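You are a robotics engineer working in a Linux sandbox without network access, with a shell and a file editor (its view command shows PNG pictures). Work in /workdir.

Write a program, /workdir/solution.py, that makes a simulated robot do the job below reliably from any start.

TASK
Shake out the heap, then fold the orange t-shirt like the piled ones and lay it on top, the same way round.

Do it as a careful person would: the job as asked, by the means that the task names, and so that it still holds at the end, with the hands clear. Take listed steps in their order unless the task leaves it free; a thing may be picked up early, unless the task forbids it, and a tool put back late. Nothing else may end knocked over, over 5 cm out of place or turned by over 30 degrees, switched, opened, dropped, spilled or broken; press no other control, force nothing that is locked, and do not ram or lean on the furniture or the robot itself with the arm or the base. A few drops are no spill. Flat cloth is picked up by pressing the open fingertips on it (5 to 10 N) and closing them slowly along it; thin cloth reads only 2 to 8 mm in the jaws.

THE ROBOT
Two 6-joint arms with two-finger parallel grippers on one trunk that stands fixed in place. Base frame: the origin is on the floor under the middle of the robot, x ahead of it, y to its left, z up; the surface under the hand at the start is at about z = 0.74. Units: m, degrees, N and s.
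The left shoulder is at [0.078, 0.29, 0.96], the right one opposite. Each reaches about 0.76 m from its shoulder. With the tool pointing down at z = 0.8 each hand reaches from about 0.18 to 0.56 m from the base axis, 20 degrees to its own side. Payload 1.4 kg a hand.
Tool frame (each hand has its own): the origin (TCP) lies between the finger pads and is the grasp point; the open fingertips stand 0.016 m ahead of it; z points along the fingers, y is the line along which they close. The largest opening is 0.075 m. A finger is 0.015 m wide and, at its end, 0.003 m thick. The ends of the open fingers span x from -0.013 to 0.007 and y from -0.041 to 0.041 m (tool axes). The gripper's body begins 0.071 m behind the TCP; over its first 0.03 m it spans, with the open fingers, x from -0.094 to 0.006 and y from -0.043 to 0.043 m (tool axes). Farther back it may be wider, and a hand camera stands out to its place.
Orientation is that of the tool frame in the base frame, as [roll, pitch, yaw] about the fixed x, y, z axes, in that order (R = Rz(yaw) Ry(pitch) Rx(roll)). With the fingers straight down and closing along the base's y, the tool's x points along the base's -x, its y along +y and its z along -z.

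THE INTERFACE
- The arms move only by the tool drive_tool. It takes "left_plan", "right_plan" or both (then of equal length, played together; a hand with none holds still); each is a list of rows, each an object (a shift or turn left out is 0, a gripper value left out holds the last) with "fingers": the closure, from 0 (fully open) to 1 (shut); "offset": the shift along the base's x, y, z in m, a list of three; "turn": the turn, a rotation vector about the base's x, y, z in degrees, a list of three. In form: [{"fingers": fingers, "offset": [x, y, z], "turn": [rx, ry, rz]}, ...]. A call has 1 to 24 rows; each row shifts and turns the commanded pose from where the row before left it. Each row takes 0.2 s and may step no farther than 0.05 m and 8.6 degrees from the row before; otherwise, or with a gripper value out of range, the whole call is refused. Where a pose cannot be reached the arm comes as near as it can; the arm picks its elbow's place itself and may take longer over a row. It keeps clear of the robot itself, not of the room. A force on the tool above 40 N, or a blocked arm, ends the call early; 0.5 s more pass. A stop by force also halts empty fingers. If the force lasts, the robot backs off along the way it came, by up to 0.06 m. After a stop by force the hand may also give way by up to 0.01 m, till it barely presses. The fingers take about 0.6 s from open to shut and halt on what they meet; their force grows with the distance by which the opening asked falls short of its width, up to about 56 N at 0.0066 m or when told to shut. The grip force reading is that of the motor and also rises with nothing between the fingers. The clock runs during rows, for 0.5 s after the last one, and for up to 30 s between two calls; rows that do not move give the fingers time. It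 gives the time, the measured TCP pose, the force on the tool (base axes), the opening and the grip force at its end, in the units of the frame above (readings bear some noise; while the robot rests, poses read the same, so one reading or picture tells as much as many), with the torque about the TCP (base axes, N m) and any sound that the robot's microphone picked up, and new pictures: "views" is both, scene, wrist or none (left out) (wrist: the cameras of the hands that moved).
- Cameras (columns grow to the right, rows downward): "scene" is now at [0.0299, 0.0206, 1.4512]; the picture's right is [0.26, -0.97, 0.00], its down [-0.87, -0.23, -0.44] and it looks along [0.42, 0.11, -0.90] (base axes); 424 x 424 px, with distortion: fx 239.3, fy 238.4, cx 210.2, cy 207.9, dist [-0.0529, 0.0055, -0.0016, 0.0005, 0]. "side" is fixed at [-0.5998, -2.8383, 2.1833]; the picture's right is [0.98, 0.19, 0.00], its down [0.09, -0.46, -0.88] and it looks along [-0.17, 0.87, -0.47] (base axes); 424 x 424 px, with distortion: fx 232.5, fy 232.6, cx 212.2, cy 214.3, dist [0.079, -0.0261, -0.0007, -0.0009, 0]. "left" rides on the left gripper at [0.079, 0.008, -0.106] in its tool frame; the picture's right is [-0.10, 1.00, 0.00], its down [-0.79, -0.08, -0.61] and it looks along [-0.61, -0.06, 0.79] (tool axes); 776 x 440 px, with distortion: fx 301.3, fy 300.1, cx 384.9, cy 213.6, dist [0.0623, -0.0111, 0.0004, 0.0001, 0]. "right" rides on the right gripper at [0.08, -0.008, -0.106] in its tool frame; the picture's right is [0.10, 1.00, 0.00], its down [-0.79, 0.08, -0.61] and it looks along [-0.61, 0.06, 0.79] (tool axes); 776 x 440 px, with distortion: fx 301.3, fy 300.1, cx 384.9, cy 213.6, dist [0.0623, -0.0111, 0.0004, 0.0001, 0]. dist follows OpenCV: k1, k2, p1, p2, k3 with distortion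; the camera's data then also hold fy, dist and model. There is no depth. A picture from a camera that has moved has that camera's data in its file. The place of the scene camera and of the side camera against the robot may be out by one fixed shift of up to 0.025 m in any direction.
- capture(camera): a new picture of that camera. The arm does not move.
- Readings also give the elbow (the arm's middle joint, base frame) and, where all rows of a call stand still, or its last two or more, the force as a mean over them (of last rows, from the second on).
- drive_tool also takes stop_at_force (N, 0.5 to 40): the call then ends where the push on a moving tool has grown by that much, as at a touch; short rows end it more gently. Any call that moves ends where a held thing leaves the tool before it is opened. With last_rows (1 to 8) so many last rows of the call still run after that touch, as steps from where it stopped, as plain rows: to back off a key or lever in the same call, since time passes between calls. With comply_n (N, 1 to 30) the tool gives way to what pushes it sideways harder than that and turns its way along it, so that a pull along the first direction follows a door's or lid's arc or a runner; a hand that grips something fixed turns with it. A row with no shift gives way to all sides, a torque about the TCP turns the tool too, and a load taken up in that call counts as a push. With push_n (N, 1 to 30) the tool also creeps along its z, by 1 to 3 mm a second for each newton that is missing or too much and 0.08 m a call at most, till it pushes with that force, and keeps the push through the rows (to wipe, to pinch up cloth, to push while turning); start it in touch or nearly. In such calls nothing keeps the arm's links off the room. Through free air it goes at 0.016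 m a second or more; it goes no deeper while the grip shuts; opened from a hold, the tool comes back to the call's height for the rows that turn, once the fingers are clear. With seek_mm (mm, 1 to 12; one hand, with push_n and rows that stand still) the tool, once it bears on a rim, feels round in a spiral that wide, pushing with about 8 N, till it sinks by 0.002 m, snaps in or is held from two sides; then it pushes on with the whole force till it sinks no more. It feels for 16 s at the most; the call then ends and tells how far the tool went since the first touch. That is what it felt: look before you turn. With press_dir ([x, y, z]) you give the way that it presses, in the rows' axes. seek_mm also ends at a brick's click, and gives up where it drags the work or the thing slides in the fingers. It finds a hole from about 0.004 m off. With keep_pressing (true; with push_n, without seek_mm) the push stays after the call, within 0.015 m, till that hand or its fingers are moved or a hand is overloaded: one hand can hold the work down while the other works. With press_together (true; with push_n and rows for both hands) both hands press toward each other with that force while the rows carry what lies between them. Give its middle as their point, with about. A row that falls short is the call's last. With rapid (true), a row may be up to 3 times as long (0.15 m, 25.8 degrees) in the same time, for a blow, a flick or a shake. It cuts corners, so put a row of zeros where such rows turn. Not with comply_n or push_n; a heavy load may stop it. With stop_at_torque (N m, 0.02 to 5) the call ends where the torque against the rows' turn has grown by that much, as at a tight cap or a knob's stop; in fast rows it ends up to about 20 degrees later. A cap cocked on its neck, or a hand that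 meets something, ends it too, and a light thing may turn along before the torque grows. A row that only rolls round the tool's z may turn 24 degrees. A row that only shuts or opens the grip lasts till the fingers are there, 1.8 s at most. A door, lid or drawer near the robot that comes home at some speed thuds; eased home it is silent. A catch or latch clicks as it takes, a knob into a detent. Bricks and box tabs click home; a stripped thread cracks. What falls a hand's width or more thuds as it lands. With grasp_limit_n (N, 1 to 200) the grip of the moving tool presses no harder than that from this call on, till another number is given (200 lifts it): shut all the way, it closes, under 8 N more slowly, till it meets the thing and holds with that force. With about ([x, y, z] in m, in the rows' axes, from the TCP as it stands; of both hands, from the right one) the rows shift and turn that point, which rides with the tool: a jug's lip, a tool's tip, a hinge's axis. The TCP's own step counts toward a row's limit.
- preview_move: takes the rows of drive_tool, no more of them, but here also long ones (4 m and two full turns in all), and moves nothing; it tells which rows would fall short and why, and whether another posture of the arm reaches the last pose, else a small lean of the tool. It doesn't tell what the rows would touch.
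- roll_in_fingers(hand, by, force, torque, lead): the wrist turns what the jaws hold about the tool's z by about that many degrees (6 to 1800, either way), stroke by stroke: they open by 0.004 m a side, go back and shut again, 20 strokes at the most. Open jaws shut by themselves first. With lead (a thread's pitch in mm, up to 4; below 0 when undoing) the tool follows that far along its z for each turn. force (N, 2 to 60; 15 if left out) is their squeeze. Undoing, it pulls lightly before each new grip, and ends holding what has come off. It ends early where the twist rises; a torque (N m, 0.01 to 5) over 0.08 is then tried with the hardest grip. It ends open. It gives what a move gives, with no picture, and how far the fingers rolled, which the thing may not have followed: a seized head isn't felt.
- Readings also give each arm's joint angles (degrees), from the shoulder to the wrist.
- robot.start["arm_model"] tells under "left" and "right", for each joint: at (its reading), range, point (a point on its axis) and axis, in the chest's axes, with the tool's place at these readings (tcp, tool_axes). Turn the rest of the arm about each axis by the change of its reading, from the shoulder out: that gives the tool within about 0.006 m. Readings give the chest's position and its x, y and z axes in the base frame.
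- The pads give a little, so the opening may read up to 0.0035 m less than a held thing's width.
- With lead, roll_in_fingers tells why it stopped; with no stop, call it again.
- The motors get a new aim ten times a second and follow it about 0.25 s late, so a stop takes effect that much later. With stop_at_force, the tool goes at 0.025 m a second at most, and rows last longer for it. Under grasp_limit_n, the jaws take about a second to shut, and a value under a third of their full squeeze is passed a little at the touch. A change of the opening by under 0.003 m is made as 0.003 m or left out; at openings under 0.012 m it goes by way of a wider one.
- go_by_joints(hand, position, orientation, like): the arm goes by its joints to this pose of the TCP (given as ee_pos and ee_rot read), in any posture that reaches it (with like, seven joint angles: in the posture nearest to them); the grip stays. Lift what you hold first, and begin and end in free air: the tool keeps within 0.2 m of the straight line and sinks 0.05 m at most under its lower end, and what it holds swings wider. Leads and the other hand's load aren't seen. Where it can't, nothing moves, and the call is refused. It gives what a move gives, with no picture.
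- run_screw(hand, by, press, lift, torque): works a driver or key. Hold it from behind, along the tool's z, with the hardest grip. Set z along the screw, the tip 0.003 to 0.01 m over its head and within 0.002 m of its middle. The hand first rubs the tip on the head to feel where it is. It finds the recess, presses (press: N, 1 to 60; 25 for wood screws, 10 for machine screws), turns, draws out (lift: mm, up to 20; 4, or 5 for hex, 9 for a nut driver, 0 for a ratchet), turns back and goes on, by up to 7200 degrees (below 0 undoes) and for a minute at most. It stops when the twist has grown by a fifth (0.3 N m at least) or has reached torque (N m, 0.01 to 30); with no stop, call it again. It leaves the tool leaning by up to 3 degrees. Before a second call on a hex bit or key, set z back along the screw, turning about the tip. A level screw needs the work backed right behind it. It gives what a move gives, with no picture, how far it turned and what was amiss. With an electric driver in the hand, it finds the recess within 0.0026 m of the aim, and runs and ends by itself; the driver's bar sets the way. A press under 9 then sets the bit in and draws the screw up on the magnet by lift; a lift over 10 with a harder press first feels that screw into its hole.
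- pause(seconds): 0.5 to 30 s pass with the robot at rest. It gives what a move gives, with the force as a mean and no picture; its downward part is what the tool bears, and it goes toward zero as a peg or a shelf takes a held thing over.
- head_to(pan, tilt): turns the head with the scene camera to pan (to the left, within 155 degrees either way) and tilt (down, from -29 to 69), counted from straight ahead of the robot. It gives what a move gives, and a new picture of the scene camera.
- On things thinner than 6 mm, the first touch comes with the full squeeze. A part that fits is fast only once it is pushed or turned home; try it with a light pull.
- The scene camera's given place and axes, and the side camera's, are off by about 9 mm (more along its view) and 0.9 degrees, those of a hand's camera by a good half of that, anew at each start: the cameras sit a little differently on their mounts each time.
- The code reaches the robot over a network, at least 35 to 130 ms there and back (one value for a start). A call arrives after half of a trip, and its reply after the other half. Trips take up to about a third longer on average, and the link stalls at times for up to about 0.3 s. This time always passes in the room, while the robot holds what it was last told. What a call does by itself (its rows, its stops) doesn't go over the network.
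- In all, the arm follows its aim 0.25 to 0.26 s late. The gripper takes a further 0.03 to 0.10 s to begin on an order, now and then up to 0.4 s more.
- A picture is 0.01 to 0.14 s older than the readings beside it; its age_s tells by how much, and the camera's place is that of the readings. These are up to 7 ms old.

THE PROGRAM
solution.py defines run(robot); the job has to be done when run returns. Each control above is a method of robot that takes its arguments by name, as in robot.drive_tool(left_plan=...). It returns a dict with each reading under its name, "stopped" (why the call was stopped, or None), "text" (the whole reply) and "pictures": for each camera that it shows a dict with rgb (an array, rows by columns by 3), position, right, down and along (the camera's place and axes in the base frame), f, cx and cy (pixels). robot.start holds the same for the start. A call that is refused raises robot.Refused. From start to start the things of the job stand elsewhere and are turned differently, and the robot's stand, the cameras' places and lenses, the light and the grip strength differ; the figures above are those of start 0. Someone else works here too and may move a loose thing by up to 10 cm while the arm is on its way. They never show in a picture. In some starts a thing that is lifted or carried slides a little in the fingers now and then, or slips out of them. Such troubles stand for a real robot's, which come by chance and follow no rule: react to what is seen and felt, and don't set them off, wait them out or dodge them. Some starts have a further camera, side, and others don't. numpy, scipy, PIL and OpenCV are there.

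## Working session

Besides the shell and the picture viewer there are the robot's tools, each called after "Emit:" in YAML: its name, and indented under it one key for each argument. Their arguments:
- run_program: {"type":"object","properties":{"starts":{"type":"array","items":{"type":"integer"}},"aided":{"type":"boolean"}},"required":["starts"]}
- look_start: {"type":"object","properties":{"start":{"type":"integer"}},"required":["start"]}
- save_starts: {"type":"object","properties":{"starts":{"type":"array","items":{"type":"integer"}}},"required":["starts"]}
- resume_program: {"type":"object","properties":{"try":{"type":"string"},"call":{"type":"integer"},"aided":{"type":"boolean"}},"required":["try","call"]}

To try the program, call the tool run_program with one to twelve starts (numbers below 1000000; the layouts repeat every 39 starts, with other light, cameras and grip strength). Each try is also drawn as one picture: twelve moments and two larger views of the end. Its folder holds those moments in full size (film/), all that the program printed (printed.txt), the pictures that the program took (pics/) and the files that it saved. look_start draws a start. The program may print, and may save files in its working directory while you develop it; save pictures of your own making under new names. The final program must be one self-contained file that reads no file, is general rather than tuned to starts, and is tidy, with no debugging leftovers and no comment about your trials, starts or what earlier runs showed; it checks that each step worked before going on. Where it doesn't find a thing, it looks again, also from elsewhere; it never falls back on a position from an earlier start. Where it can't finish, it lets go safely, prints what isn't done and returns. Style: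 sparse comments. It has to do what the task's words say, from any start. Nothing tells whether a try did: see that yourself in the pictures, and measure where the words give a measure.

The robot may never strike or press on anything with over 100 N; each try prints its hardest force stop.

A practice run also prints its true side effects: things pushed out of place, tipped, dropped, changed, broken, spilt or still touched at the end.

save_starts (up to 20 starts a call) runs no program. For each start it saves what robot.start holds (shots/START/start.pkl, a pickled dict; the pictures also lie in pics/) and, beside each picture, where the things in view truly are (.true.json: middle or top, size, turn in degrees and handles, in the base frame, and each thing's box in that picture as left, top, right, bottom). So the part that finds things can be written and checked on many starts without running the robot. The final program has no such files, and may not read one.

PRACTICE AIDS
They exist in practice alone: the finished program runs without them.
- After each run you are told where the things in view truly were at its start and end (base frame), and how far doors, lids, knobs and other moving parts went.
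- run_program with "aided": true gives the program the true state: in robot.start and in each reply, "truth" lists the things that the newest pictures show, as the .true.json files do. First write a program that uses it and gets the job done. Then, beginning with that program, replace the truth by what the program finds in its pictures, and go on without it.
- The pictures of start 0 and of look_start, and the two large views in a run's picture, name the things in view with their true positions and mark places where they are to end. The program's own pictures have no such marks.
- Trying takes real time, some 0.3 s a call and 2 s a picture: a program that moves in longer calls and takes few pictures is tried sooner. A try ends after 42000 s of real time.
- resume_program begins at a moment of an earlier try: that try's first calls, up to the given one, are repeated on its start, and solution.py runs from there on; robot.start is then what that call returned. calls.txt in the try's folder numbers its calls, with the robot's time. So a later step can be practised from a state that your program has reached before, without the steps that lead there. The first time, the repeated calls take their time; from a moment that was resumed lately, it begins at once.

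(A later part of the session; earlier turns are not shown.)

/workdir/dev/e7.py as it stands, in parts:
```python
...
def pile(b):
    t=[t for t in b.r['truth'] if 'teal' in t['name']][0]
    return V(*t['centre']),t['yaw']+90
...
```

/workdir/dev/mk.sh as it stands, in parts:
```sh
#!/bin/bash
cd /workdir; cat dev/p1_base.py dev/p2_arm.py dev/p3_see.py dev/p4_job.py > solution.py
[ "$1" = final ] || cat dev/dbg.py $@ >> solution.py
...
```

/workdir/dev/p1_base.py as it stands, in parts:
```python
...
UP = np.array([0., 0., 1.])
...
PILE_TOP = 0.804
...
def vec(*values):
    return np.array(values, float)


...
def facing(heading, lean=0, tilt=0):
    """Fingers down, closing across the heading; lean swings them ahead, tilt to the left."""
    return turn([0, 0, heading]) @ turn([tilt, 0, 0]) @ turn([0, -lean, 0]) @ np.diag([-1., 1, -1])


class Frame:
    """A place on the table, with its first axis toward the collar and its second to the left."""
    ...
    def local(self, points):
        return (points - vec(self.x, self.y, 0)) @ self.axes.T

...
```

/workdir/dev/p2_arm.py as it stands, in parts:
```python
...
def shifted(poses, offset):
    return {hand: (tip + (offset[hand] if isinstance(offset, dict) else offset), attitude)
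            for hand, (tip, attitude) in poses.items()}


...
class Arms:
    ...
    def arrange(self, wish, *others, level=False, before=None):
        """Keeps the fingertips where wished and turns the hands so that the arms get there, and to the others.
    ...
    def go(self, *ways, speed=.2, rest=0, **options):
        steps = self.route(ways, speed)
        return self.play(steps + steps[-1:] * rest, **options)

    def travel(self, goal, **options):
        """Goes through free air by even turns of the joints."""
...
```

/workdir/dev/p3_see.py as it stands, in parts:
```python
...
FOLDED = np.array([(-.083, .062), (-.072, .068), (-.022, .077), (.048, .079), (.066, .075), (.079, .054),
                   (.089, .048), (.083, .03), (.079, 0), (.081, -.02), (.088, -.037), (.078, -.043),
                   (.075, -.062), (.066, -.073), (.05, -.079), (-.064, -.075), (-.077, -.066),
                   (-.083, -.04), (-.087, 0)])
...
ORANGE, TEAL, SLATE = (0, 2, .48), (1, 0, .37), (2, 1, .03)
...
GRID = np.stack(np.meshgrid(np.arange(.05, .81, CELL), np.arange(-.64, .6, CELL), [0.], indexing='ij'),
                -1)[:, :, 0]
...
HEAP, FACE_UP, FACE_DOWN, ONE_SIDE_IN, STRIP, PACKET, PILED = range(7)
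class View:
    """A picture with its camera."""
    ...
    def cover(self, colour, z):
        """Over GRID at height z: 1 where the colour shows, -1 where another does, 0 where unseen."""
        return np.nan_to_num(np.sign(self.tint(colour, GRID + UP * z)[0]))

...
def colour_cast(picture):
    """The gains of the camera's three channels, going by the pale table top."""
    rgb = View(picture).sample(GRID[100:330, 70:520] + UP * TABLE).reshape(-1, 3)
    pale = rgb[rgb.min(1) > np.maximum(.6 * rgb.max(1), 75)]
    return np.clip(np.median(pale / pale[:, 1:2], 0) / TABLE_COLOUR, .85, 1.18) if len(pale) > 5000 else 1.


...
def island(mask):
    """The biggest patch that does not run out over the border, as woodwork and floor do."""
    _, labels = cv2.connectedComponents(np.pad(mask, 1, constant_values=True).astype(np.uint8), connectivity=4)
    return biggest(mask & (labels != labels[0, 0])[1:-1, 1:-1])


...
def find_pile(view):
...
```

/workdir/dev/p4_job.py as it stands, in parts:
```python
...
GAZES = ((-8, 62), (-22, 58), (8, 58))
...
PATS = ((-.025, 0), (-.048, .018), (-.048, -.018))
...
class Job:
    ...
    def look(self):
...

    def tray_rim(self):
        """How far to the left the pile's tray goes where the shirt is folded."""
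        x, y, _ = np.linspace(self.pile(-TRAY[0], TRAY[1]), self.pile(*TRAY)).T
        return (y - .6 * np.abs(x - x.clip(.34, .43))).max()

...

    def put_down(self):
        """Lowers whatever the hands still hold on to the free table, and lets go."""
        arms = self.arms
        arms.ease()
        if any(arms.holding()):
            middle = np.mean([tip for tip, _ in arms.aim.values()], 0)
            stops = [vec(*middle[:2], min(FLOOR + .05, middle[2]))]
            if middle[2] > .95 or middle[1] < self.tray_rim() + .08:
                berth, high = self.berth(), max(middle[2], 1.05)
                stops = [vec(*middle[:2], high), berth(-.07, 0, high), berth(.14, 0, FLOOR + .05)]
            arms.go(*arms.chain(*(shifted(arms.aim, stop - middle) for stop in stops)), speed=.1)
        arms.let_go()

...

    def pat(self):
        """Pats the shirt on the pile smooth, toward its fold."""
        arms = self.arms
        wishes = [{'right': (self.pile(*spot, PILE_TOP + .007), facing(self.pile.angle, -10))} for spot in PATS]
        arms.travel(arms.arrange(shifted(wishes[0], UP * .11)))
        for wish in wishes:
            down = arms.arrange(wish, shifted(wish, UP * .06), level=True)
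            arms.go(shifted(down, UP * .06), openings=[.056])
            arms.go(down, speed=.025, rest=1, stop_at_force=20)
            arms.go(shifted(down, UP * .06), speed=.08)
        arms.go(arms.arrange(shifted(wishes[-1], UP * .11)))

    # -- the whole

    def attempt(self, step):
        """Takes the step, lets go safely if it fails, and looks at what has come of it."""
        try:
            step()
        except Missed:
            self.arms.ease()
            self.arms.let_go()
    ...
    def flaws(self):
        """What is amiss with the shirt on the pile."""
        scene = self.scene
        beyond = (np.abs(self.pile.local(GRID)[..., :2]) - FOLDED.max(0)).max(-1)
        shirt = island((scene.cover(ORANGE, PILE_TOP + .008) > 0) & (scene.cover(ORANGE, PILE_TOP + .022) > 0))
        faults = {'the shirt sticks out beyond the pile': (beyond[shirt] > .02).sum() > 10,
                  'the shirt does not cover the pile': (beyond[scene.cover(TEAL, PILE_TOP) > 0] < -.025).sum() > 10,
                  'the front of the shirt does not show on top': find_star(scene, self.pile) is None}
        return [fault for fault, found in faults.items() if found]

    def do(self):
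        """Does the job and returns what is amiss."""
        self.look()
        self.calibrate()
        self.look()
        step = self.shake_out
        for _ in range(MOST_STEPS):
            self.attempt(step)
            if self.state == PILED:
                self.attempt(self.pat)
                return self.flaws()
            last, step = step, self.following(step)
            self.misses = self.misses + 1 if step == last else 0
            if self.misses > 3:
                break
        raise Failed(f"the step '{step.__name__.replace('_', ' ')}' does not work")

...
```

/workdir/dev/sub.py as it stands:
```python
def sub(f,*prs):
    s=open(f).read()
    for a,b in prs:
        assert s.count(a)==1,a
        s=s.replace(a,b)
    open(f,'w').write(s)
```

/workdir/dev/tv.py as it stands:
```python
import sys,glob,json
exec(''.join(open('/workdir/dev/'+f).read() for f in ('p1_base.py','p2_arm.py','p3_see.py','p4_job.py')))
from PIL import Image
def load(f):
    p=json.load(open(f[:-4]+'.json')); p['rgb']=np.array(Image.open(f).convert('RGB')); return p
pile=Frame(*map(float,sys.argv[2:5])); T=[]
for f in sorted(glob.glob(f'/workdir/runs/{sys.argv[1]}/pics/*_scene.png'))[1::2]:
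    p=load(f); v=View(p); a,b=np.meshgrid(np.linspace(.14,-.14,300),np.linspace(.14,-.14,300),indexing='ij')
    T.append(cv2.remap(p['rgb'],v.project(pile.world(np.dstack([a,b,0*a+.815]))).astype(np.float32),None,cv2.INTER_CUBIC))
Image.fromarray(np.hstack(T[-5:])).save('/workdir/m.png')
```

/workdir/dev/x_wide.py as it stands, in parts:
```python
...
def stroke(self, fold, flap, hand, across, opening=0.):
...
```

View /workdir/m.png

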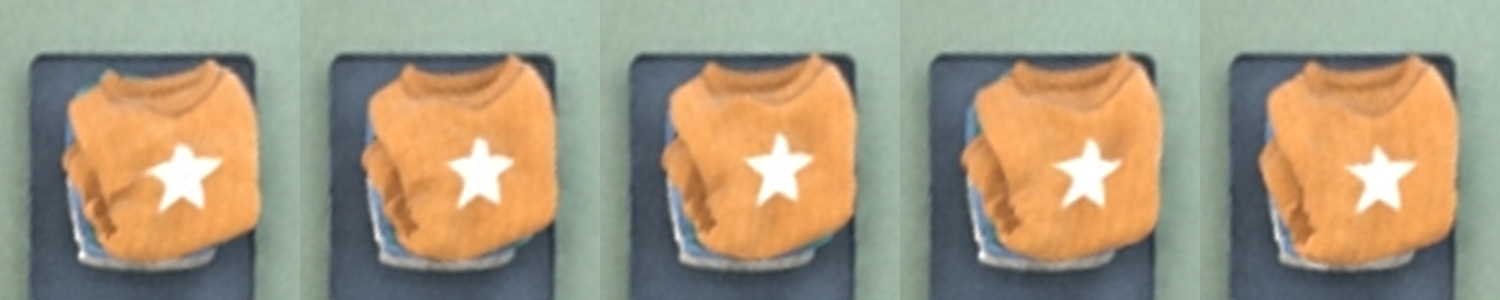

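```bash
cd /workdir; python - <<'E'
exec(open('dev/sub.py').read())
s=open('dev/p4_job.py').read()
old=s[s.index('    def pat(self):'):s.index('    # -- the whole')]
sub('dev/p4_job.py',(old,'''    def pat(self):
        """Pats the shirt on the pile smooth, toward its fold."""
        self.stroke(PATS, vec(0, 0))

    def centre(self):
        """Strokes the shirt toward the middle of the pile."""
        offset = self.offset()
        way = -offset * min(3, .05 / np.linalg.norm(offset))
        self.stroke([offset - way / 3], way)

'''),
('''    def put_down(self):
''','''    def stroke(self, spots, way):
        """Presses lightly on the shirt on the pile at each of these spots, and goes on from there along the way."""
        arms, way = self.arms, way @ self.pile.axes[:2]
        wishes = [{'right': (self.pile(*spot, PILE_TOP + .007), facing(self.pile.angle, -10))} for spot in spots]
        arms.travel(arms.arrange(shifted(wishes[0], UP * .11)))
        for wish in wishes:
            down = arms.arrange(wish, shifted(wish, way + UP * .06), level=True)
            arms.go(shifted(down, UP * .06), openings=[.056])
            arms.go(down, shifted(down, way), speed=.025, rest=1, stop_at_force=20)
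            arms.go(shifted(down, way + UP * .06), speed=.08)
        arms.go(arms.arrange(shifted(wishes[-1], way + UP * .11)))

    def put_down(self):
'''),
('''    def tray_rim(self):
''','''    def on_pile(self):
        """The places in the pile's frame that the shirt on it covers."""
        low, high = (self.scene.cover(ORANGE, PILE_TOP + rise) > 0 for rise in (.008, .02))
        return self.pile.local(GRID[island(low & high)])[:, :2]

    def offset(self):
        """How far the shirt on the pile lies from its middle."""
        cells = self.on_pile()
        return np.percentile(cells, [1, 99], 0).mean(0) if len(cells) else vec(0, 0)

    def tray_rim(self):
'''),
('''        beyond = (np.abs(self.pile.local(GRID)[..., :2]) - FOLDED.max(0)).max(-1)
        shirt = island((scene.cover(ORANGE, PILE_TOP + .008) > 0) & (scene.cover(ORANGE, PILE_TOP + .022) > 0))
        faults = {'the shirt sticks out beyond the pile': (beyond[shirt] > .02).sum() > 10,
                  'the shirt does not cover the pile': (beyond[scene.cover(TEAL, PILE_TOP) > 0] < -.025).sum() > 10,
''','''        bare = self.pile.local(GRID[scene.cover(TEAL, PILE_TOP) > 0])[:, :2]
        faults = {'the shirt sticks out beyond the pile': (np.abs(self.on_pile()) > size + .02).any(1).sum() > 10,
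                  'the shirt does not cover the pile': (np.abs(bare) < size - .025).all(1).sum() > 10,
'''),
('''        scene = self.scene
        bare''','''        scene, size = self.scene, FOLDED.max(0)
        bare'''),
('''                self.attempt(self.pat)
''','''                self.attempt(self.pat)
                for _ in range(3):
                    if .009 < np.abs(self.offset()).max() < .04:
                        self.attempt(self.centre)
'''))
E
cat > dev/t_stroke.py <<'E'


def run(robot):
    job = Job(robot); arms = job.arms
    job.gaze, job.state = GAZES[0], PILED
    job.pile = arms.pile = Frame(*TRUE)
    job.camera_shift = vec(*SHIFT, 0)
    def report(tag):
        r = robot.capture(camera='scene')
        for t in r['truth']['things'] if isinstance(r['truth'], dict) else r['truth']:
            if 'orange' in t['name']: print(tag, (job.offset()*1e3).round(), 'centre', (job.pile.local(np.array(t['centre'])) * 1e3).round(), 'neck', (job.pile.local(np.array(t['neck'])) * 1e3).round(), 'hem', (job.pile.local(np.array(t['own_corners'][:2])) * 1e3).round().ravel(), job.flaws())
            elif 'teal' in t['name']: print('   ', t['name'], t['centre'], t['yaw'])
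    job.look(); report('before')
    for _ in range(3):
        if .009 < np.abs(job.offset()).max() < .04:
            job.attempt(job.centre); report('after')
E
cat > dev/mkt.py <<'E'
import sys,glob,json
S=''.join(open('/workdir/dev/'+f).read() for f in ('p1_base.py','p2_arm.py','p3_see.py','p4_job.py')); exec(S)
from PIL import Image
def load(f):
    p=json.load(open(f[:-4]+'.json')); p['rgb']=np.array(Image.open(f).convert('RGB')); return p
T=list(map(float,sys.argv[2:5])); p=load(f'/workdir/runs/{sys.argv[1]}/pics/007_scene.png'); q=find_pile(View(p,colour_cast(p)))
open('/workdir/solution.py','w').write(S+f'\nTRUE={T}; SHIFT=({T[0]-q.x},{T[1]-q.y})\n'+open('/workdir/dev/t_stroke.py').read()); print(q.x,q.y,q.angle)
E
python dev/dry.py 0 1; python dev/mkt.py 072_start659 .398 -.169 6
```

```text
0 t 186 {}
1 t 186 {}
0.3985325757618357 -0.1835966494061681 6.788674918400261
```

Emit:
resume_program:
  try: "072_start659"
  call: 107
  aided: true

```text
start 659: the program ran to its end; ended at 286 s after 11 calls; force stops 0; side effects: none; picture: runs/074_start659/film.png
truly, at the start (base frame, m): orange baby t-shirt middle [0.383, 0.26, 0.742], its own corners (two of the hem, then the upper outer ends) [[0.196, 0.389, 0.742], [0.205, 0.12, 0.744], [0.477, 0.054, 0.743], [0.463, 0.472, 0.743]], the middle of its top edge [0.543, 0.265, 0.742], 100% lying open; folded teal t-shirt middle [0.398, -0.169, 0.794], turned -84.0 degrees; folded blue t-shirt middle [0.403, -0.163, 0.774], turned -83.0 degrees; folded cream t-shirt middle [0.401, -0.168, 0.754], turned -85.0 degrees; clothes tray middle [0.399, -0.168, 0.746], turned -84.0 degrees
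truly, at the end (base frame, m): orange baby t-shirt middle [0.395, -0.174, 0.819], its own corners (two of the hem, then the upper outer ends) [[0.439, -0.137, 0.809], [0.471, -0.212, 0.81], [0.385, -0.201, 0.813], [0.407, -0.17, 0.81]], the middle of its top edge [0.485, -0.168, 0.806], 28% lying open
before [-25.   4.] centre [-30.   0. 818.] neck [ 63.  -1. 806.] hem [ 18.  35. 813.  50. -42. 817.] ['the shirt sticks out beyond the pile']
after [-0. -2.] centre [ -4.  -5. 819.] neck [ 87.  -8. 806.] hem [ 44.  28. 809.  68. -50. 810.] []
```

```bash
cd /workdir; python dev/tv.py 074_start659 .398 -.183 6; cp m.png /tmp/a.png; python dev/mkt.py 071_start542 .398 -.169 6; tail -1 runs/071_start542/calls.txt
```

```text
0.40579617713549576 -0.1847804901627446 5.582051081322476
111 280.0 s capture
```

Emit:
resume_program:
  try: "071_start542"
  call: 111
  aided: true

```text
start 542: the program ran to its end; ended at 311 s after 19 calls; force stops 0; side effects: none; picture: runs/075_start542/film.png
truly, at the start (base frame, m): orange baby t-shirt middle [0.382, 0.26, 0.742], its own corners (two of the hem, then the upper outer ends) [[0.196, 0.389, 0.742], [0.205, 0.12, 0.744], [0.477, 0.054, 0.743], [0.463, 0.472, 0.743]], the middle of its top edge [0.543, 0.266, 0.742], 100% lying open; folded teal t-shirt middle [0.398, -0.169, 0.794], turned -84.0 degrees; folded blue t-shirt middle [0.403, -0.163, 0.774], turned -83.0 degrees; folded cream t-shirt middle [0.401, -0.168, 0.754], turned -85.0 degrees; clothes tray middle [0.399, -0.168, 0.746], turned -84.0 degrees
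truly, at the end (base frame, m): orange baby t-shirt middle [0.393, -0.174, 0.818], its own corners (two of the hem, then the upper outer ends) [[0.459, -0.142, 0.816], [0.464, -0.183, 0.815], [0.37, -0.169, 0.813], [0.381, -0.157, 0.817]], the middle of its top edge [0.477, -0.164, 0.806], 27% lying open
before [-2. 16.] centre [ -5.  10. 818.] neck [ 82.  12. 806.] hem [ 64.  36. 818.  64.  -6. 815.] []
after [  2. -11.] centre [ -3. -14. 819.] neck [ 84. -17. 806.] hem [ 63.  14. 815.  65. -22. 815.] ['the shirt does not cover the pile']
after [-2.  1.] centre [ -5.  -4. 818.] neck [ 79.  -3. 806.] hem [ 63.  20. 816.  64. -21. 815.] []
```

```bash
cd /workdir; python dev/tv.py 075_start542 .405 -.184 6; python - <<'E'
from PIL import Image
import numpy as np
Image.fromarray(np.hstack([np.array(Image.open(f)) for f in('/tmp/a.png','/workdir/m.png')])).save('/workdir/m.png')
E
grep -n -A6 "def centre" dev/p4_job.py; tail -5 solution.py | cut -c1-100
```

```text
493:    def centre(self):
494-        """Strokes the shirt toward the middle of the pile."""
495-        offset = self.offset()
496-        way = -offset * min(3, .05 / np.linalg.norm(offset))
497-        self.stroke([offset - way / 3], way)
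498-
499-    # -- the whole
            elif 'teal' in t['name']: print('   ', t['name'], t['centre'], t['yaw'])
    job.look(); report('before')
    for _ in range(3):
        if .009 < np.abs(job.offset()).max() < .04:
            job.attempt(job.centre); report('after')
```

View /workdir/m.png

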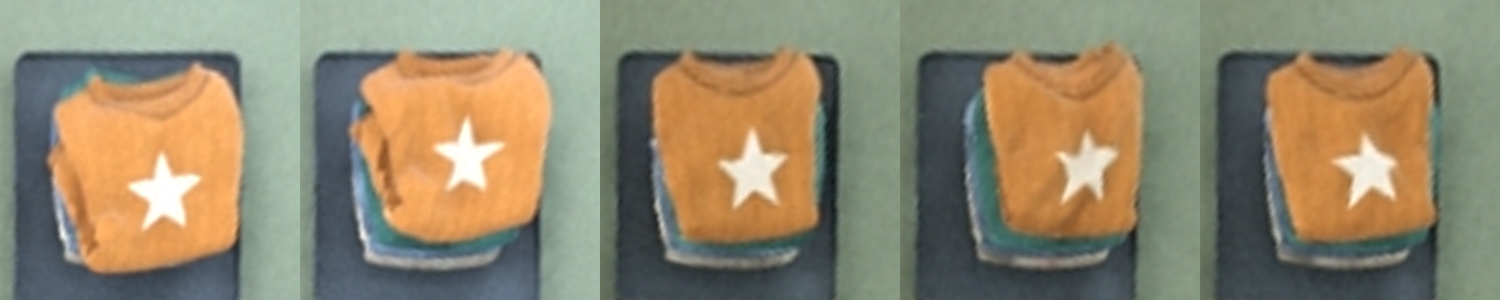

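```bash
cd /workdir && wc -l dev/p*_*.py && cat dev/p4_job.py
```

```text
     78 dev/p1_base.py
    261 dev/p2_035.py
    265 dev/p2_040.py
    265 dev/p2_042.py
    292 dev/p2_047.py
    287 dev/p2_048.py
    290 dev/p2_049.py
    288 dev/p2_050.py
    288 dev/p2_051.py
    296 dev/p2_052.py
    299 dev/p2_054.py
    299 dev/p2_058.py
    299 dev/p2_059.py
    299 dev/p2_060.py
    302 dev/p2_061.py
    302 dev/p2_062.py
    302 dev/p2_063.py
    302 dev/p2_064.py
    302 dev/p2_065.py
    302 dev/p2_066.py
    310 dev/p2_068.py
    310 dev/p2_069.py
    310 dev/p2_070.py
    310 dev/p2_arm.py
    228 dev/p2_old.py
    247 dev/p3_035.py
    286 dev/p3_040.py
    309 dev/p3_047.py
    323 dev/p3_048.py
    323 dev/p3_049.py
    325 dev/p3_050.py
    325 dev/p3_051.py
    332 dev/p3_052.py
    390 dev/p3_054.py
    394 dev/p3_058.py
    395 dev/p3_059.py
    394 dev/p3_060.py
    394 dev/p3_061.py
    394 dev/p3_062.py
    394 dev/p3_063.py
    394 dev/p3_064.py
    394 dev/p3_065.py
    403 dev/p3_066.py
    404 dev/p3_068.py
    404 dev/p3_069.py
    411 dev/p3_070.py
    220 dev/p3_old.py
    411 dev/p3_see.py
    168 dev/p4_023.py
    204 dev/p4_035.py
    258 dev/p4_038.py
    253 dev/p4_040.py
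    322 dev/p4_042.py
    363 dev/p4_043.py
    349 dev/p4_044.py
    352 dev/p4_047.py
    391 dev/p4_048.py
    396 dev/p4_049.py
    384 dev/p4_050.py
    390 dev/p4_051.py
    388 dev/p4_052.py
    469 dev/p4_054.py
    500 dev/p4_058.py
    512 dev/p4_059.py
    518 dev/p4_060.py
    523 dev/p4_061.py
    525 dev/p4_062.py
    528 dev/p4_063.py
    533 dev/p4_064.py
    533 dev/p4_065.py
    536 dev/p4_066.py
    537 dev/p4_068.py
    538 dev/p4_069.py
    538 dev/p4_070.py
    539 dev/p4_071.py
    540 dev/p4_072.py
    205 dev/p4_hang.py
    561 dev/p4_job.py
    192 dev/p4_old.py
  28397 total


# ---------------------------------------------------------------- the job

GAZES = ((-8, 62), (-22, 58), (8, 58))
CREASE_AT_SHOULDER, CREASE_AT_HEM = .08, .057
PINCH_OPENING, HEM_OPENING, FOLD_OPENING = .04, .05, .056
INSET = .01
LEFT_REACH = .78
STAR_ON_PILE, FOLD_ON_PILE, SQUARE_SLOPE = vec(-.017, -.001), -.054, .035
YOKE = np.clip(FOLDED, (.02, -.04), (1, .04))
FOLD_STAGES = ((1, 0, 0), (.6, .35, .15), (.3, .52, .35), (0, .65, .55), (-.5, .4, .9), (-1, 0, 1))
PATS = ((-.025, 0), (-.048, .018), (-.048, -.018))
MOST_STEPS = 20


def crease_of(back, side):
    """The line along which a side is folded, from the shoulder toward the hem."""
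    slant = np.degrees((CREASE_AT_HEM - CREASE_AT_SHOULDER) / .28)
    return back.moved(-.08, side * CREASE_AT_SHOULDER, side * slant)


def pair(frame, z, half, pitch, attitude):
    """Both hands across the frame, half to each side and pitched together; attitude(side) is a hand's own."""
    both = turn([0, 0, frame.angle]) @ turn([0, -pitch, 0])
    return {hand: (frame(0, SIDE[hand] * half, z), both @ attitude(SIDE[hand])) for hand in HANDS}


def by_corners(frame, height, half, pitch, spread, tilt=10):
    """Hands at two corners of an edge; spread turns their jaws from inward (0) to outward (1)."""
    return pair(frame, FLOOR + height, half, pitch,
                lambda side: turn([-side * tilt, 0, 0]) @ facing(90 + side * (50 * spread - 25)))


def flanking(frame, z, half, pitch=0, tilt=60, roll=0):
    """Hands tilted in from the two sides, one finger over the other; roll turns an end over toward the robot."""
    return pair(frame, z, half, pitch, lambda side: facing(0, 0, -side * tilt) @ turn([0, 0, side * roll]))


def astride(frame, z, half, pitch):
    """Hands side by side that close along the first axis; the right one, its bulk below, is the more upright."""
    return pair(frame, z, half, pitch, lambda side: facing(-90, 42 if side > 0 else -27))


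def arch(start, end, height):
    """Poses on an arch from one to the other."""
    return [{hand: (tip + (end[hand][0] - tip) * (1 - np.cos(np.pi * share)) / 2
                    + UP * height * np.sin(np.pi * share),
                    turn(turn_between(attitude, end[hand][1]) * share) @ attitude)
             for hand, (tip, attitude) in start.items()} for share in np.linspace(0, 1, 7)[1:]]


def span(hand, tip):
    """How far out from its base the arm has to reach."""
    return np.linalg.norm((tip - BASES[hand])[:2])


def reaching(hand, tip, heading):
    """The attitude nearest to that heading in which the hand gets to a place on the table."""
    way, far = tip - BASES[hand], span(hand, tip)
    return facing(np.interp(far, (.55, .7), (heading, np.degrees(np.arctan2(way[1], way[0])))),
                  np.interp(far, (.4, .55, .7), (5, 20, 48)))


def within_reach(frame, half):
    """The frame, drawn toward the left shoulder until the left hand gets to its place in it."""
    tip = frame(0, half)
    return Frame(*(frame(0, 0) - (tip - BASES['left']) * max(1 - LEFT_REACH / span('left', tip), 0))[:2], frame.angle)


class Job:
    def __init__(self, robot):
        self.robot, self.arms = robot, Arms(robot)
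        self.gaze, self.cast, self.camera_shift, self.camera_turn = None, 1., np.zeros(3), np.eye(3)
        self.scene = self.shirt = self.pile = self.cameras = None
        self.state, self.angle, self.misses = HEAP, 0, 0
        self.bias, self.off_middle = dict.fromkeys(HANDS, np.zeros(3)), .003

    # -- looking

    def view(self, reading):
        view = View(reading['pictures']['scene'], self.cast)
        view.position, view.axes = view.position + self.camera_shift, view.axes @ self.camera_turn
        return view

    def bare_view(self):
        """The head's latest view, without the arms."""
        view = self.view(self.arms.reading)
        for hand in HANDS:
            view.hide(Posture(hand, *self.arms.pose(hand)).balls)
        return view

    def see(self, scene):
        """Finds the shirt and the pile, and returns whether both show."""
        self.scene, self.shirt, pile = scene, Shirt(scene), find_pile(scene)
        if self.state >= PACKET and scene.cover(ORANGE, PILE_TOP + .016)[drawn(FOLDED, self.pile)].mean() > 0:
            self.state = PILED
            return True
        if pile is None or self.shirt.area < .01:
            return False
        self.pile = self.arms.pile = pile
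        state = self.shirt.state(self.angle)
        # What looks more folded than one step can have made it is a heap.
        self.state = state if state <= max(self.state, FACE_UP) + 1 else HEAP
        return True

    def look(self):
        self.arms.park()
        for gaze in GAZES:
            reading = (self.robot.capture(camera='scene') if gaze == self.gaze
                       else self.robot.head_to(pan=gaze[0], tilt=gaze[1]))
            self.gaze, self.cast = gaze, colour_cast(reading['pictures']['scene'])
            if self.see(self.view(reading)):
                return
        raise Failed('the shirt and the pile are not both in sight')

    def calibrate(self):
        """Sets the head's camera right by what the hands' cameras see from close by."""
        arms, scene, shirt = self.arms, self.scene, self.shirt.spread()
        left = ((shirt(-.02, 0, .79), facing(shirt.angle, -10)) if shirt
                else (GRID[self.shirt.mask].mean(0) + UP * .84, facing(0, -10)))
        arms.travel(arms.arrange({'left': left, 'right': (self.pile(0, 0, .83), facing(self.pile.angle, -10))}),
                    rest=1, views='wrist')
        self.cameras = {hand: HandCamera(*arms.sight(hand)) for hand in HANDS}
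        views = [(self.cameras[hand].view(*arms.sight(hand)), arms.pose(hand)[0], vec(.004, .004, .004, 3, 3, 3))
                 for hand in HANDS]
        shift = offset_between(scene.cover(ORANGE, TABLE + .005), views[0][0].cover(ORANGE, TABLE + .005))
        rough = scene.moved(np.r_[shift, 0, 0, 0], scene.position)
        self.see(rough)
        things = [(ORANGE, FLAT_EDGES, self.shirt.spread()), (TEAL, PILE_EDGES, self.pile)]
        cameras, _ = adjust([(rough, rough.position, vec(.02, .02, .02, .7, .7, .7))] + views,
                            [thing for thing in things if thing[2]], (.025, .02, .012, .008, .006))
        self.camera_shift = cameras[0].position - scene.position
        self.camera_turn = scene.axes.T @ cameras[0].axes
        arms.go(arms.arrange(shifted(arms.aim, UP * .07)))

    def standing(self, hand):
        """The true pose of the pressing fingertips, going by the cloth's edges in the hand's picture."""
        picture, tip, attitude, opening = self.arms.sight(hand)
        view = self.cameras[hand].view(picture, tip, attitude, opening)
        true, agreement = self.shirt.align(view, jaws({hand: (tip, attitude)}, -opening)[hand][0])
        rotation = true.axes @ view.axes.T
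        seen = true.position + rotation @ (tip - view.position)
        sure = agreement >= .8 and np.linalg.norm(seen - tip) <= .032
        if self.state == PACKET:
            ray = (tip - view.position) / np.linalg.norm(tip - view.position)
            if ray[2] > -.6:  # a grazing view of a thick edge tells no distance
                level = ray * (1, 1, 0) / np.linalg.norm(ray[:2])
                seen -= level * (level @ (seen - tip))
            sure &= np.linalg.norm((seen - tip)[:2]) < .015
        return (seen, rotation @ attitude) if sure else (vec(*(tip - self.bias[hand])[:2], seen[2]), attitude)

    def overhang(self, back, side, goal):
        """How far the crease lies outside its place, at the hem (left hand) and at the shoulder (right hand)."""
        crease, excess = crease_of(self.shirt.follow(self.bare_view(), back, side, goal), side), {}
        along, across, _ = crease.local(GRID[self.view(self.arms.reading).cover(ORANGE, TABLE + .012) > 0]).T
        for hand, first, last in (('left', .19, .27), ('right', -.035, .02)):
            offsets = side * across[(first < along) & (along < last) & (np.abs(across) < .045)]
            excess[hand] = np.sort(offsets)[-6] if len(offsets) > 6 else 0.
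        return excess

    def track_pile(self):
        """Follows the pile if the head's latest view, in which an arm may hide a part of it, shows it elsewhere."""
        view = self.view(self.arms.reading)
        pile, top = find_pile(view), biggest(view.cover(TEAL, PILE_TOP - .01) > 0)
        if pile and overlap(top, drawn(FOLDED, pile)) > overlap(top, drawn(FOLDED, self.pile)) + .05:
            self.pile = self.arms.pile = pile

    def landing(self, view, grip):
        """How far the held shirt lies ahead of its place on the pile and to the left, and its turn (radians)."""
        star = find_star(view, self.pile, (PILE_TOP + .022 + grip[2]) / 2)
        ahead, aside = (0, 0) if star is None else star - STAR_ON_PILE
        ahead = .5 * ahead + .63 * (fold_edge(view, self.pile, grip) - FOLD_ON_PILE)
        if (view.cover(TEAL, PILE_TOP)[drawn(YOKE, self.pile)] > 0).sum() > 10:
            ahead = min(ahead, -.02)
        slope = shoulder_slope(view, self.pile, aside)
        return ahead, .65 * aside, 0 if slope is None else slope - SQUARE_SLOPE

    def peek(self):
        """Stands the right hand up on the fold that it holds, and returns its view and its place over the pile."""
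        arms, held = self.arms, dict(self.arms.aim)
        upright = held['right'][0] + UP * .005, facing(self.pile.angle - 90, -32, 10)
        arms.carry(*arms.chain({**held, 'right': upright}), rest=1, views='wrist')
        view, tip = self.cameras['right'].view(*arms.sight('right')), arms.pose('right')[0]
        arms.carry(held)
        things = [(TEAL, NEAR_EDGES, self.pile), (SLATE, TRAY_EDGES, self.pile)]
        true = adjust([(view, tip, vec(.006, .006, .003, 3, 3, 3))], things, (.03, .02, .012, .008, .006), 0)[0][0]
        return true, self.pile.local(true.position + true.axes @ view.axes.T @ (tip - view.position))

    def on_pile(self):
        """The places in the pile's frame that the shirt on it covers."""
        low, high = (self.scene.cover(ORANGE, PILE_TOP + rise) > 0 for rise in (.008, .02))
        return self.pile.local(GRID[island(low & high)])[:, :2]

    def offset(self):
        """How far the shirt on the pile lies from its middle."""
        cells = self.on_pile()
        return np.percentile(cells, [1, 99], 0).mean(0) if len(cells) else vec(0, 0)

    def tray_rim(self):
        """How far to the left the pile's tray goes where the shirt is folded."""
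        x, y, _ = np.linspace(self.pile(-TRAY[0], TRAY[1]), self.pile(*TRAY)).T
        return (y - .6 * np.abs(x - x.clip(.34, .43))).max()

    def berth(self):
        """Where the star of the open shirt can lie clear of the tray."""
        y = max(self.tray_rim() + .235, .095)
        return Frame(np.interp(y, (.1, .15), (.4, .418)), y, 5)

    # -- handling

    def aims(self, wish):
        return self.arms.arrange(shifted(wish, self.bias))

    def carry(self, *wishes, **options):
        self.arms.carry(*map(self.aims, wishes), **options)

    def swing(self, *wishes, **options):
        """Carries with as little turning of the wrists as the wishes allow."""
        self.arms.carry(*self.arms.chain(*(shifted(wish, self.bias) for wish in wishes)), **options)

    def set_down(self, poses, opening, force, dips=None):
        """Presses the open fingertips on the table at these places, and returns the poses that it took.

        The jaws are brought to these slopes (degrees along the tool's y) if any are given.
        """
        arms, places = self.arms, {hand: tip for hand, (tip, _) in poses.items()}
        clear = UP * (.025 + 1.5 * self.shirt.rise)
        arms.travel(arms.arrange(shifted(parted(poses, .025), UP * .11)))
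        ways, self.bias = [shifted(poses, clear + UP * .005)], dict.fromkeys(HANDS, np.zeros(3))
        for tries in range(3):
            arms.go(*ways, openings=[opening])
            arms.press(poses, force, views='wrist' if tries else 'both')
            if not tries and self.shirt.changed(self.bare_view()) > .06:
                raise Missed('the shirt does not lie where it was seen')
            better, right = {}, True
            for hand, pose in poses.items():
                aim, attitude = sunk(hand, pose, arms.pose(hand)[0][2] - .001)
                tip, true = self.standing(hand)
                self.bias[hand] = arms.pose(hand)[0] - tip
                miss = (places[hand] - tip)[:2]
                slope = np.cross(UP, true[:, 1]) * (np.degrees(true[2, 1]) - dips[hand] if dips else 0)
                right &= np.linalg.norm(miss) < .005 and np.linalg.norm(slope) < 2
                better[hand] = aim + vec(*miss, 0), turn(slope) @ attitude
            if right or tries == 2:
                return poses
            poses, ways = better, [shifted(arms.aim, clear), shifted(better, clear - UP * .007)]

    def take(self, wish):
        """Pinches up the shirt at its edge with both hands, the outer fingers lower, and returns their poses."""
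        poses = self.arms.arrange(wish, shifted(wish, UP * .04), level=True)
        middle, dip = GRID[self.shirt.mask].mean(0), 1.5 + self.misses
        dips = {hand: dip * np.sign((middle - tip)[:2] @ attitude[:2, 1]) for hand, (tip, attitude) in poses.items()}
< truncated lines 335-368 >
...o(down, shifted(down, way), speed=.025, rest=1, stop_at_force=20)
            arms.go(shifted(down, way + UP * .06), speed=.08)
        arms.go(arms.arrange(shifted(wishes[-1], way + UP * .11)))

    def put_down(self):
        """Lowers whatever the hands still hold on to the free table, and lets go."""
        arms = self.arms
        arms.ease()
        if any(arms.holding()):
            middle = np.mean([tip for tip, _ in arms.aim.values()], 0)
            stops = [vec(*middle[:2], min(FLOOR + .05, middle[2]))]
            if middle[2] > .95 or middle[1] < self.tray_rim() + .08:
                berth, high = self.berth(), max(middle[2], 1.05)
                stops = [vec(*middle[:2], high), berth(-.07, 0, high), berth(.14, 0, FLOOR + .05)]
            arms.go(*arms.chain(*(shifted(arms.aim, stop - middle) for stop in stops)), speed=.1)
        arms.let_go()

    # -- the steps

    def shake_out(self):
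        """Lifts the shirt by its hem corners, or a heap by two corners of its outline, and shakes it out."""
        self.draw_out()
        shirt = self.shirt.spread()
        if shirt:
            grip, half = shirt.moved(HEM + .009), HALF_WIDTH - .011
            held, lifted = self.take(by_corners(grip, 0, half, 0, 0, 0)), grip.moved(.1)
        else:
            grip, half = self.shirt.corners((50, 50, 130, 90)[self.misses])
            tips = {hand: grip(0, side * half, FLOOR) for hand, side in SIDE.items()}
            held, lifted = self.take({h: (tip, reaching(h, tip, 0)) for h, tip in tips.items()}), self.berth()
        half += .006
        self.shake_and_lay(half, shifted(held, UP * .05 + grip.axes[0] * .01),
                           by_corners(grip.toward(lifted, .6), .15, half, 10, .3),
                           by_corners(lifted, .26, half, 30, .6))

    def draw_out(self):
        """Draws the shirt away from the trunk if the hands have no room at its near edge."""
        shirt, middle = self.shirt.spread(), GRID[self.shirt.mask].mean(0)
        if shirt and min(shirt(HEM, across)[0] for across in (-.125, .125)) < (.25 if self.misses else .27):
            start, half = shirt.moved(.06), .1
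            goal = Frame(.51, (shirt.y + self.berth().y) / 2, shirt.angle / 3).moved(.06)
        elif not shirt and middle[0] < .32:
            (start, half), goal = self.shirt.corners(50), self.berth().moved(.1)
        else:
            return
        self.slide(*({hand: frame(0, SIDE[hand] * half, FLOOR) for hand in HANDS} for frame in (start, goal)))
        self.look()

    def shake_and_lay(self, half, *lift):
        """Lifts the held shirt, shakes it and lays it face down, the collar toward the robot."""
        arms, place, length = self.arms, self.berth().moved(-COLLAR), COLLAR - HEM - .009

        def holding(along, height, pitch=45, spread=.8):
            return by_corners(place.moved(along), height, half, pitch, spread)

        self.carry(*lift, holding(.08, length + .05), speed=.2)
        high = self.aims(holding(.08, length + .08))
        low = shifted(high, -UP * .045)
        arms.play([high, low] * 3 + [low] * 2, rapid=True)
        self.carry(holding(-.03, length + .025), speed=.12)
        self.carry(*(holding(along, height, pitch, 1) for along, height, pitch in (
            (-.02, length - .015, 45), (.05, length - .08, 35), (length - .16, .15, 15), (length - .07, .07, 5),
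            (length - .01, .014, 5))), speed=.15)
        arms.play([arms.aim] * 2, openings=[.03])
        combed = shifted(arms.aim, {hand: vec(.035, SIDE[hand] * .035, 0) @ place.axes for hand in HANDS})
        arms.go(*(arms.arrange(shifted(parted(combed, out), UP * up)) for out, up in ((0, 0), (.01, .03), (.02, .1))),
                speed=.1)

    def smooth(self):
        """Strokes both sleeves outward, and so draws the shirt to where both hands can fold it."""
        back = self.shirt.face_down()
        goal = Frame(min(back.x, .42), back.y, back.angle)
        self.slide({hand: back(*self.shirt.cuff(back, side) + (.003, -side * .022), FLOOR)
                    for hand, side in SIDE.items()},
                   {hand: goal(-.045, side * .205, FLOOR) for hand, side in SIDE.items()})

    def fold_right(self):
        back, rim = self.shirt.face_down(), self.tray_rim()
        self.fold_side(back, -1, max(back.y - max(rim + .125, np.clip(rim + .19, .055, .07)), 0))

    def fold_left(self):
        back = self.shirt.half_folded(self.angle)
        # Where the right side has gone in too far at the hem, the left one goes in less.
        lack = np.clip(self.shirt.edge(back, .18, -1) + CREASE_AT_HEM - .003, 0, .01)
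        back = back.moved(-.08, 0, np.degrees(lack / .26)).moved(.08)
        self.fold_side(back, 1, max(self.tray_rim() + .165 - back(-.08, 0)[1], 0))

    def fold_side(self, back, side, shift):
        """Draws the shirt outward by shift at a hem corner and a sleeve, and lays that side over the back."""
        hem = self.shirt.reach(back, side * .11, 1) - .02
        widest = .2 if side < 0 else np.clip(.26 - back(-.06, 0)[1], .15, .2)
        spots = {'left': vec(hem, self.shirt.edge(back, hem, side) - side * INSET),
                 'right': self.shirt.shoulder(back, side, widest, INSET)}
        headings = {'left': back.angle, 'right': back.angle + (55 if side > 0 else -45)}
        held = self.take({hand: (back(*spot, FLOOR), reaching(hand, back(*spot), headings[hand]))
                          for hand, spot in spots.items()})
        goal = back.moved(0, side * shift)
        crease = crease_of(goal, side)
        places = {hand: crease.local(goal(*spot))[:2] * vec(1, side) for hand, spot in spots.items()}
        lengths = {hand: radius - .035 for hand, (_, radius) in places.items()}
        if side > 0:  # the cuff must come to lie inside the crease, wherever the sleeve is held
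            lengths['right'] = max(lengths['right'] - .012, .057)
        laid = {'left': turn(crease.axes[0] * side * 45) @ held['left'][1],
                'right': turn(-goal.axes[1] * 20) @ facing(goal.angle - side * 55)}
        over_tray = np.interp(goal(*spots['right'])[1] - self.tray_rim(), (-.04, -.01), (.06, 0))
        sleeve_lift = over_tray + (.04 if side * shift > .01 else 0)
        places['right'][1] -= over_tray / 3  # lifting the sleeve draws the shirt too

        def holding(out, up, share):
            poses = {}
            for hand, (along, radius) in places.items():
                radius = np.interp(out, (-1, 1), (lengths[hand], radius))
                height = .02 + max(up * radius, sleeve_lift if hand == 'right' and out >= 0 else 0)
                poses[hand] = (crease(along, side * out * radius, FLOOR + height),
                               turn(turn_between(held[hand][1], laid[hand]) * share) @ held[hand][1])
            return poses

        ways = [self.aims(wish) for wish in (shifted(held, UP * .012), *(holding(*stage) for stage in FOLD_STAGES))]
        self.arms.carry(*map(clear_of_trunk, self.arms.route(ways, .03)), speed=.1, views='scene')
        for _ in range(3):
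            excess = self.overhang(back, side, goal)
            if max(excess.values()) < .004:
                break
            for hand in HANDS:
                lengths[hand] = min(lengths[hand] + np.clip(1.8 * excess[hand], -.008, .04), .135)
            self.carry(holding(-1, 0, 1), speed=.05, views='scene')
        self.arms.let_go()
        self.angle = goal.angle

    def fold_hem(self):
        """Clasps the hem from both sides and carries it over on to the shoulders."""
        arms, (strip, length, _) = self.arms, self.shirt.box(self.angle)
        along = min(self.shirt.reach(strip, across, 1) for across in (-.04, .04)) - .018
        right, left = (self.shirt.edge(strip, along - .005, side) for side in (-1, 1))
        grip, half = strip.moved(along, (left + right) / 2), (left - right) / 2 + .012
        wish = flanking(grip, FLOOR, half)
        start = self.straddle(wish, HEM_OPENING, jaws(shifted(parted(wish, .025 - half), UP * .005), .02))
        under = arms.wedge(shifted(parted(start, .04 - half), UP * .003), HEM_OPENING)
        arms.gather(under, parted(under, -.02), HEM_OPENING)
        if not all(arms.holding(.0012)):
            raise Missed('the fingers got no hold of the hem')
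        start = self.aims(flanking(grip, FLOOR + .02, .018))
        over, laid = (self.aims(flanking(strip.moved(.046 - length, .004), FLOOR + height, half, 15, 50, 112))
                      for height, half in ((.065, .018), (.04, .043)))
        arms.carry(start, *map(arms.arrange, arch(start, over, .068)), speed=.12)
        arms.carry(laid, speed=.04)
        arms.unclasp(-strip.axes[0] * .035 + UP * .004)
        self.angle = strip.angle

    def stack(self):
        """Lifts the folded shirt by its fold and lays it on the pile."""
        packet, length, _ = self.shirt.box(self.angle)
        right, left = (self.shirt.edge(packet, length - .03, side) for side in (-1, 1))
        grip, half = packet.moved(0, (left + right) / 2 + self.off_middle), max((left - right) / 2 - .027, .045)
        right, left = (self.shirt.reach(grip, side * half, 1) for side in (-1, 1))
        grip = grip.moved((left + right) / 2, 0, np.degrees((right - left) / 2 / half)).moved(.01)
        pitch = np.interp(span('right', grip(0, -half)), (.51, .56), (-15, -9))
        start = self.straddle(astride(grip, FLOOR, half, pitch), FOLD_OPENING, level=True)
        self.arms.gather(start, shifted(start, -grip.axes[0] * .037), FOLD_OPENING)
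        left, right = self.arms.holding(.0052 - .001 * self.misses)
        if not (left and right):
            self.off_middle += .004 * (left - right)
            raise Missed('the fingers got no hold of the fold')
        half, high = half + .004, PILE_TOP + 2 * length + .005
        self.swing(*(astride(grip.moved(along), z, half, pitch) for along, z, pitch in (
            (-.045, FLOOR + .025, -10), (-.06, FLOOR + .08, -10), (-.105, FLOOR + .15, 0), (-.105, high, 10))),
            speed=.12, views='scene')
        self.track_pile()
        self.drape(grip.moved(-.105), half, length, high)

    def drape(self, start, half, length, high):
        """Sets the hanging collar down on the pile and draws the fold back, so that the front comes up."""
        middle, skew = self.pile.moved(0, self.off_middle - .008), -.004
        over, end = within_reach(middle.moved(.074), half), middle.moved(.044 - length)
        # Far out the left hand lies nearly level, and needs more room above the pile.
        low = PILE_TOP + np.interp(span('left', end(0, half)), (.64, .72), (.028, .04))

        def holding(share, z):
            frame = over.toward(end, share)
            along_cloth = share * frame.axes[0] - (1 - share) * UP
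            return shifted(astride(frame, z, half, 62 - 10 * share),
                           {hand: along_cloth * skew * SIDE[hand] for hand in HANDS})

        ways = [astride(start.toward(over, share), high, half, 10 + 52 * share) for share in (.25, .5, .75)]
        for tries_left in (2, 1, 0):
            down = [holding(0, high - .045), holding(.5, PILE_TOP + length - .006), holding(1, low)]
            self.swing(*ways, holding(0, high), speed=.13)
            self.swing(*down, speed=.08)
            ahead, aside, turned = self.landing(*self.peek())
            # One hand held back against the other turns the shirt, and also moves it to the side.
            more = np.clip(skew + .045 * turned, -.014, .014) - skew
            shift = np.clip(.45 * more - aside, -.015, .015)
            better = within_reach(over.moved(np.clip(-ahead, 0, .02), shift), half)
            gain = over.local(better(0, 0))[0]
            if gain < .008 and max(abs(aside), abs(aside + .07 * turned)) < .013 or not tries_left:
                break
            ways, over, end, skew = down[1::-1], better, end.moved(gain, shift), skew + more
        end = end.moved(np.clip(-ahead, -.025, .01))
        self.swing(holding(1, low), speed=.04)
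        self.arms.play([shifted(self.arms.aim, UP * rise) for rise in (0, .005, .01)], openings=[.03])
        self.arms.let_go()

    def pat(self):
        """Pats the shirt on the pile smooth, toward its fold."""
        self.stroke(PATS, vec(0, 0))

    def centre(self):
        """Strokes the shirt toward the middle of the pile."""
        offset = self.offset()
        way = -offset * min(3, .05 / np.linalg.norm(offset))
        self.stroke([offset - way / 3], way)

    # -- the whole

    def attempt(self, step):
        """Takes the step, lets go safely if it fails, and looks at what has come of it."""
        try:
            step()
        except Missed:
            self.arms.ease()
            self.arms.let_go()
        except Failed:
            self.put_down()
        self.look()

    def following(self, step):
        """The step that the shirt needs next."""
        if self.state == FACE_DOWN:
            return self.fold_right if step in (self.smooth, self.fold_right) else self.smooth
        return {ONE_SIDE_IN: self.fold_left, STRIP: self.fold_hem, PACKET: self.stack}.get(self.state, self.shake_out)

    def flaws(self):
        """What is amiss with the shirt on the pile."""
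        scene, size = self.scene, FOLDED.max(0)
        bare = self.pile.local(GRID[scene.cover(TEAL, PILE_TOP) > 0])[:, :2]
        faults = {'the shirt sticks out beyond the pile': (np.abs(self.on_pile()) > size + .02).any(1).sum() > 10,
                  'the shirt does not cover the pile': (np.abs(bare) < size - .025).all(1).sum() > 10,
                  'the front of the shirt does not show on top': find_star(scene, self.pile) is None}
        return [fault for fault, found in faults.items() if found]

    def do(self):
        """Does the job and returns what is amiss."""
        self.look()
        self.calibrate()
        self.look()
        step = self.shake_out
        for _ in range(MOST_STEPS):
            self.attempt(step)
            if self.state == PILED:
                self.attempt(self.pat)
                for _ in range(3):
                    if .009 < np.abs(self.offset()).max() < .04:
                        self.attempt(self.centre)
                return self.flaws()
            last, step = step, self.following(step)
            self.misses = self.misses + 1 if step == last else 0
            if self.misses > 3:
                break
        raise Failed(f"the step '{step.__name__.replace('_', ' ')}' does not work")

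    def give_up(self):
        for step in (self.put_down, self.arms.park):
            with suppress(Failed, self.robot.Refused):
                step()


def run(robot):
    job = Job(robot)
    try:
        flaws = job.do()
    except (Failed, robot.Refused) as error:
        job.give_up()
        flaws = [f'the shirt is not folded and on the pile ({error})']
    for flaw in flaws:
        print('Not done:', flaw)
```

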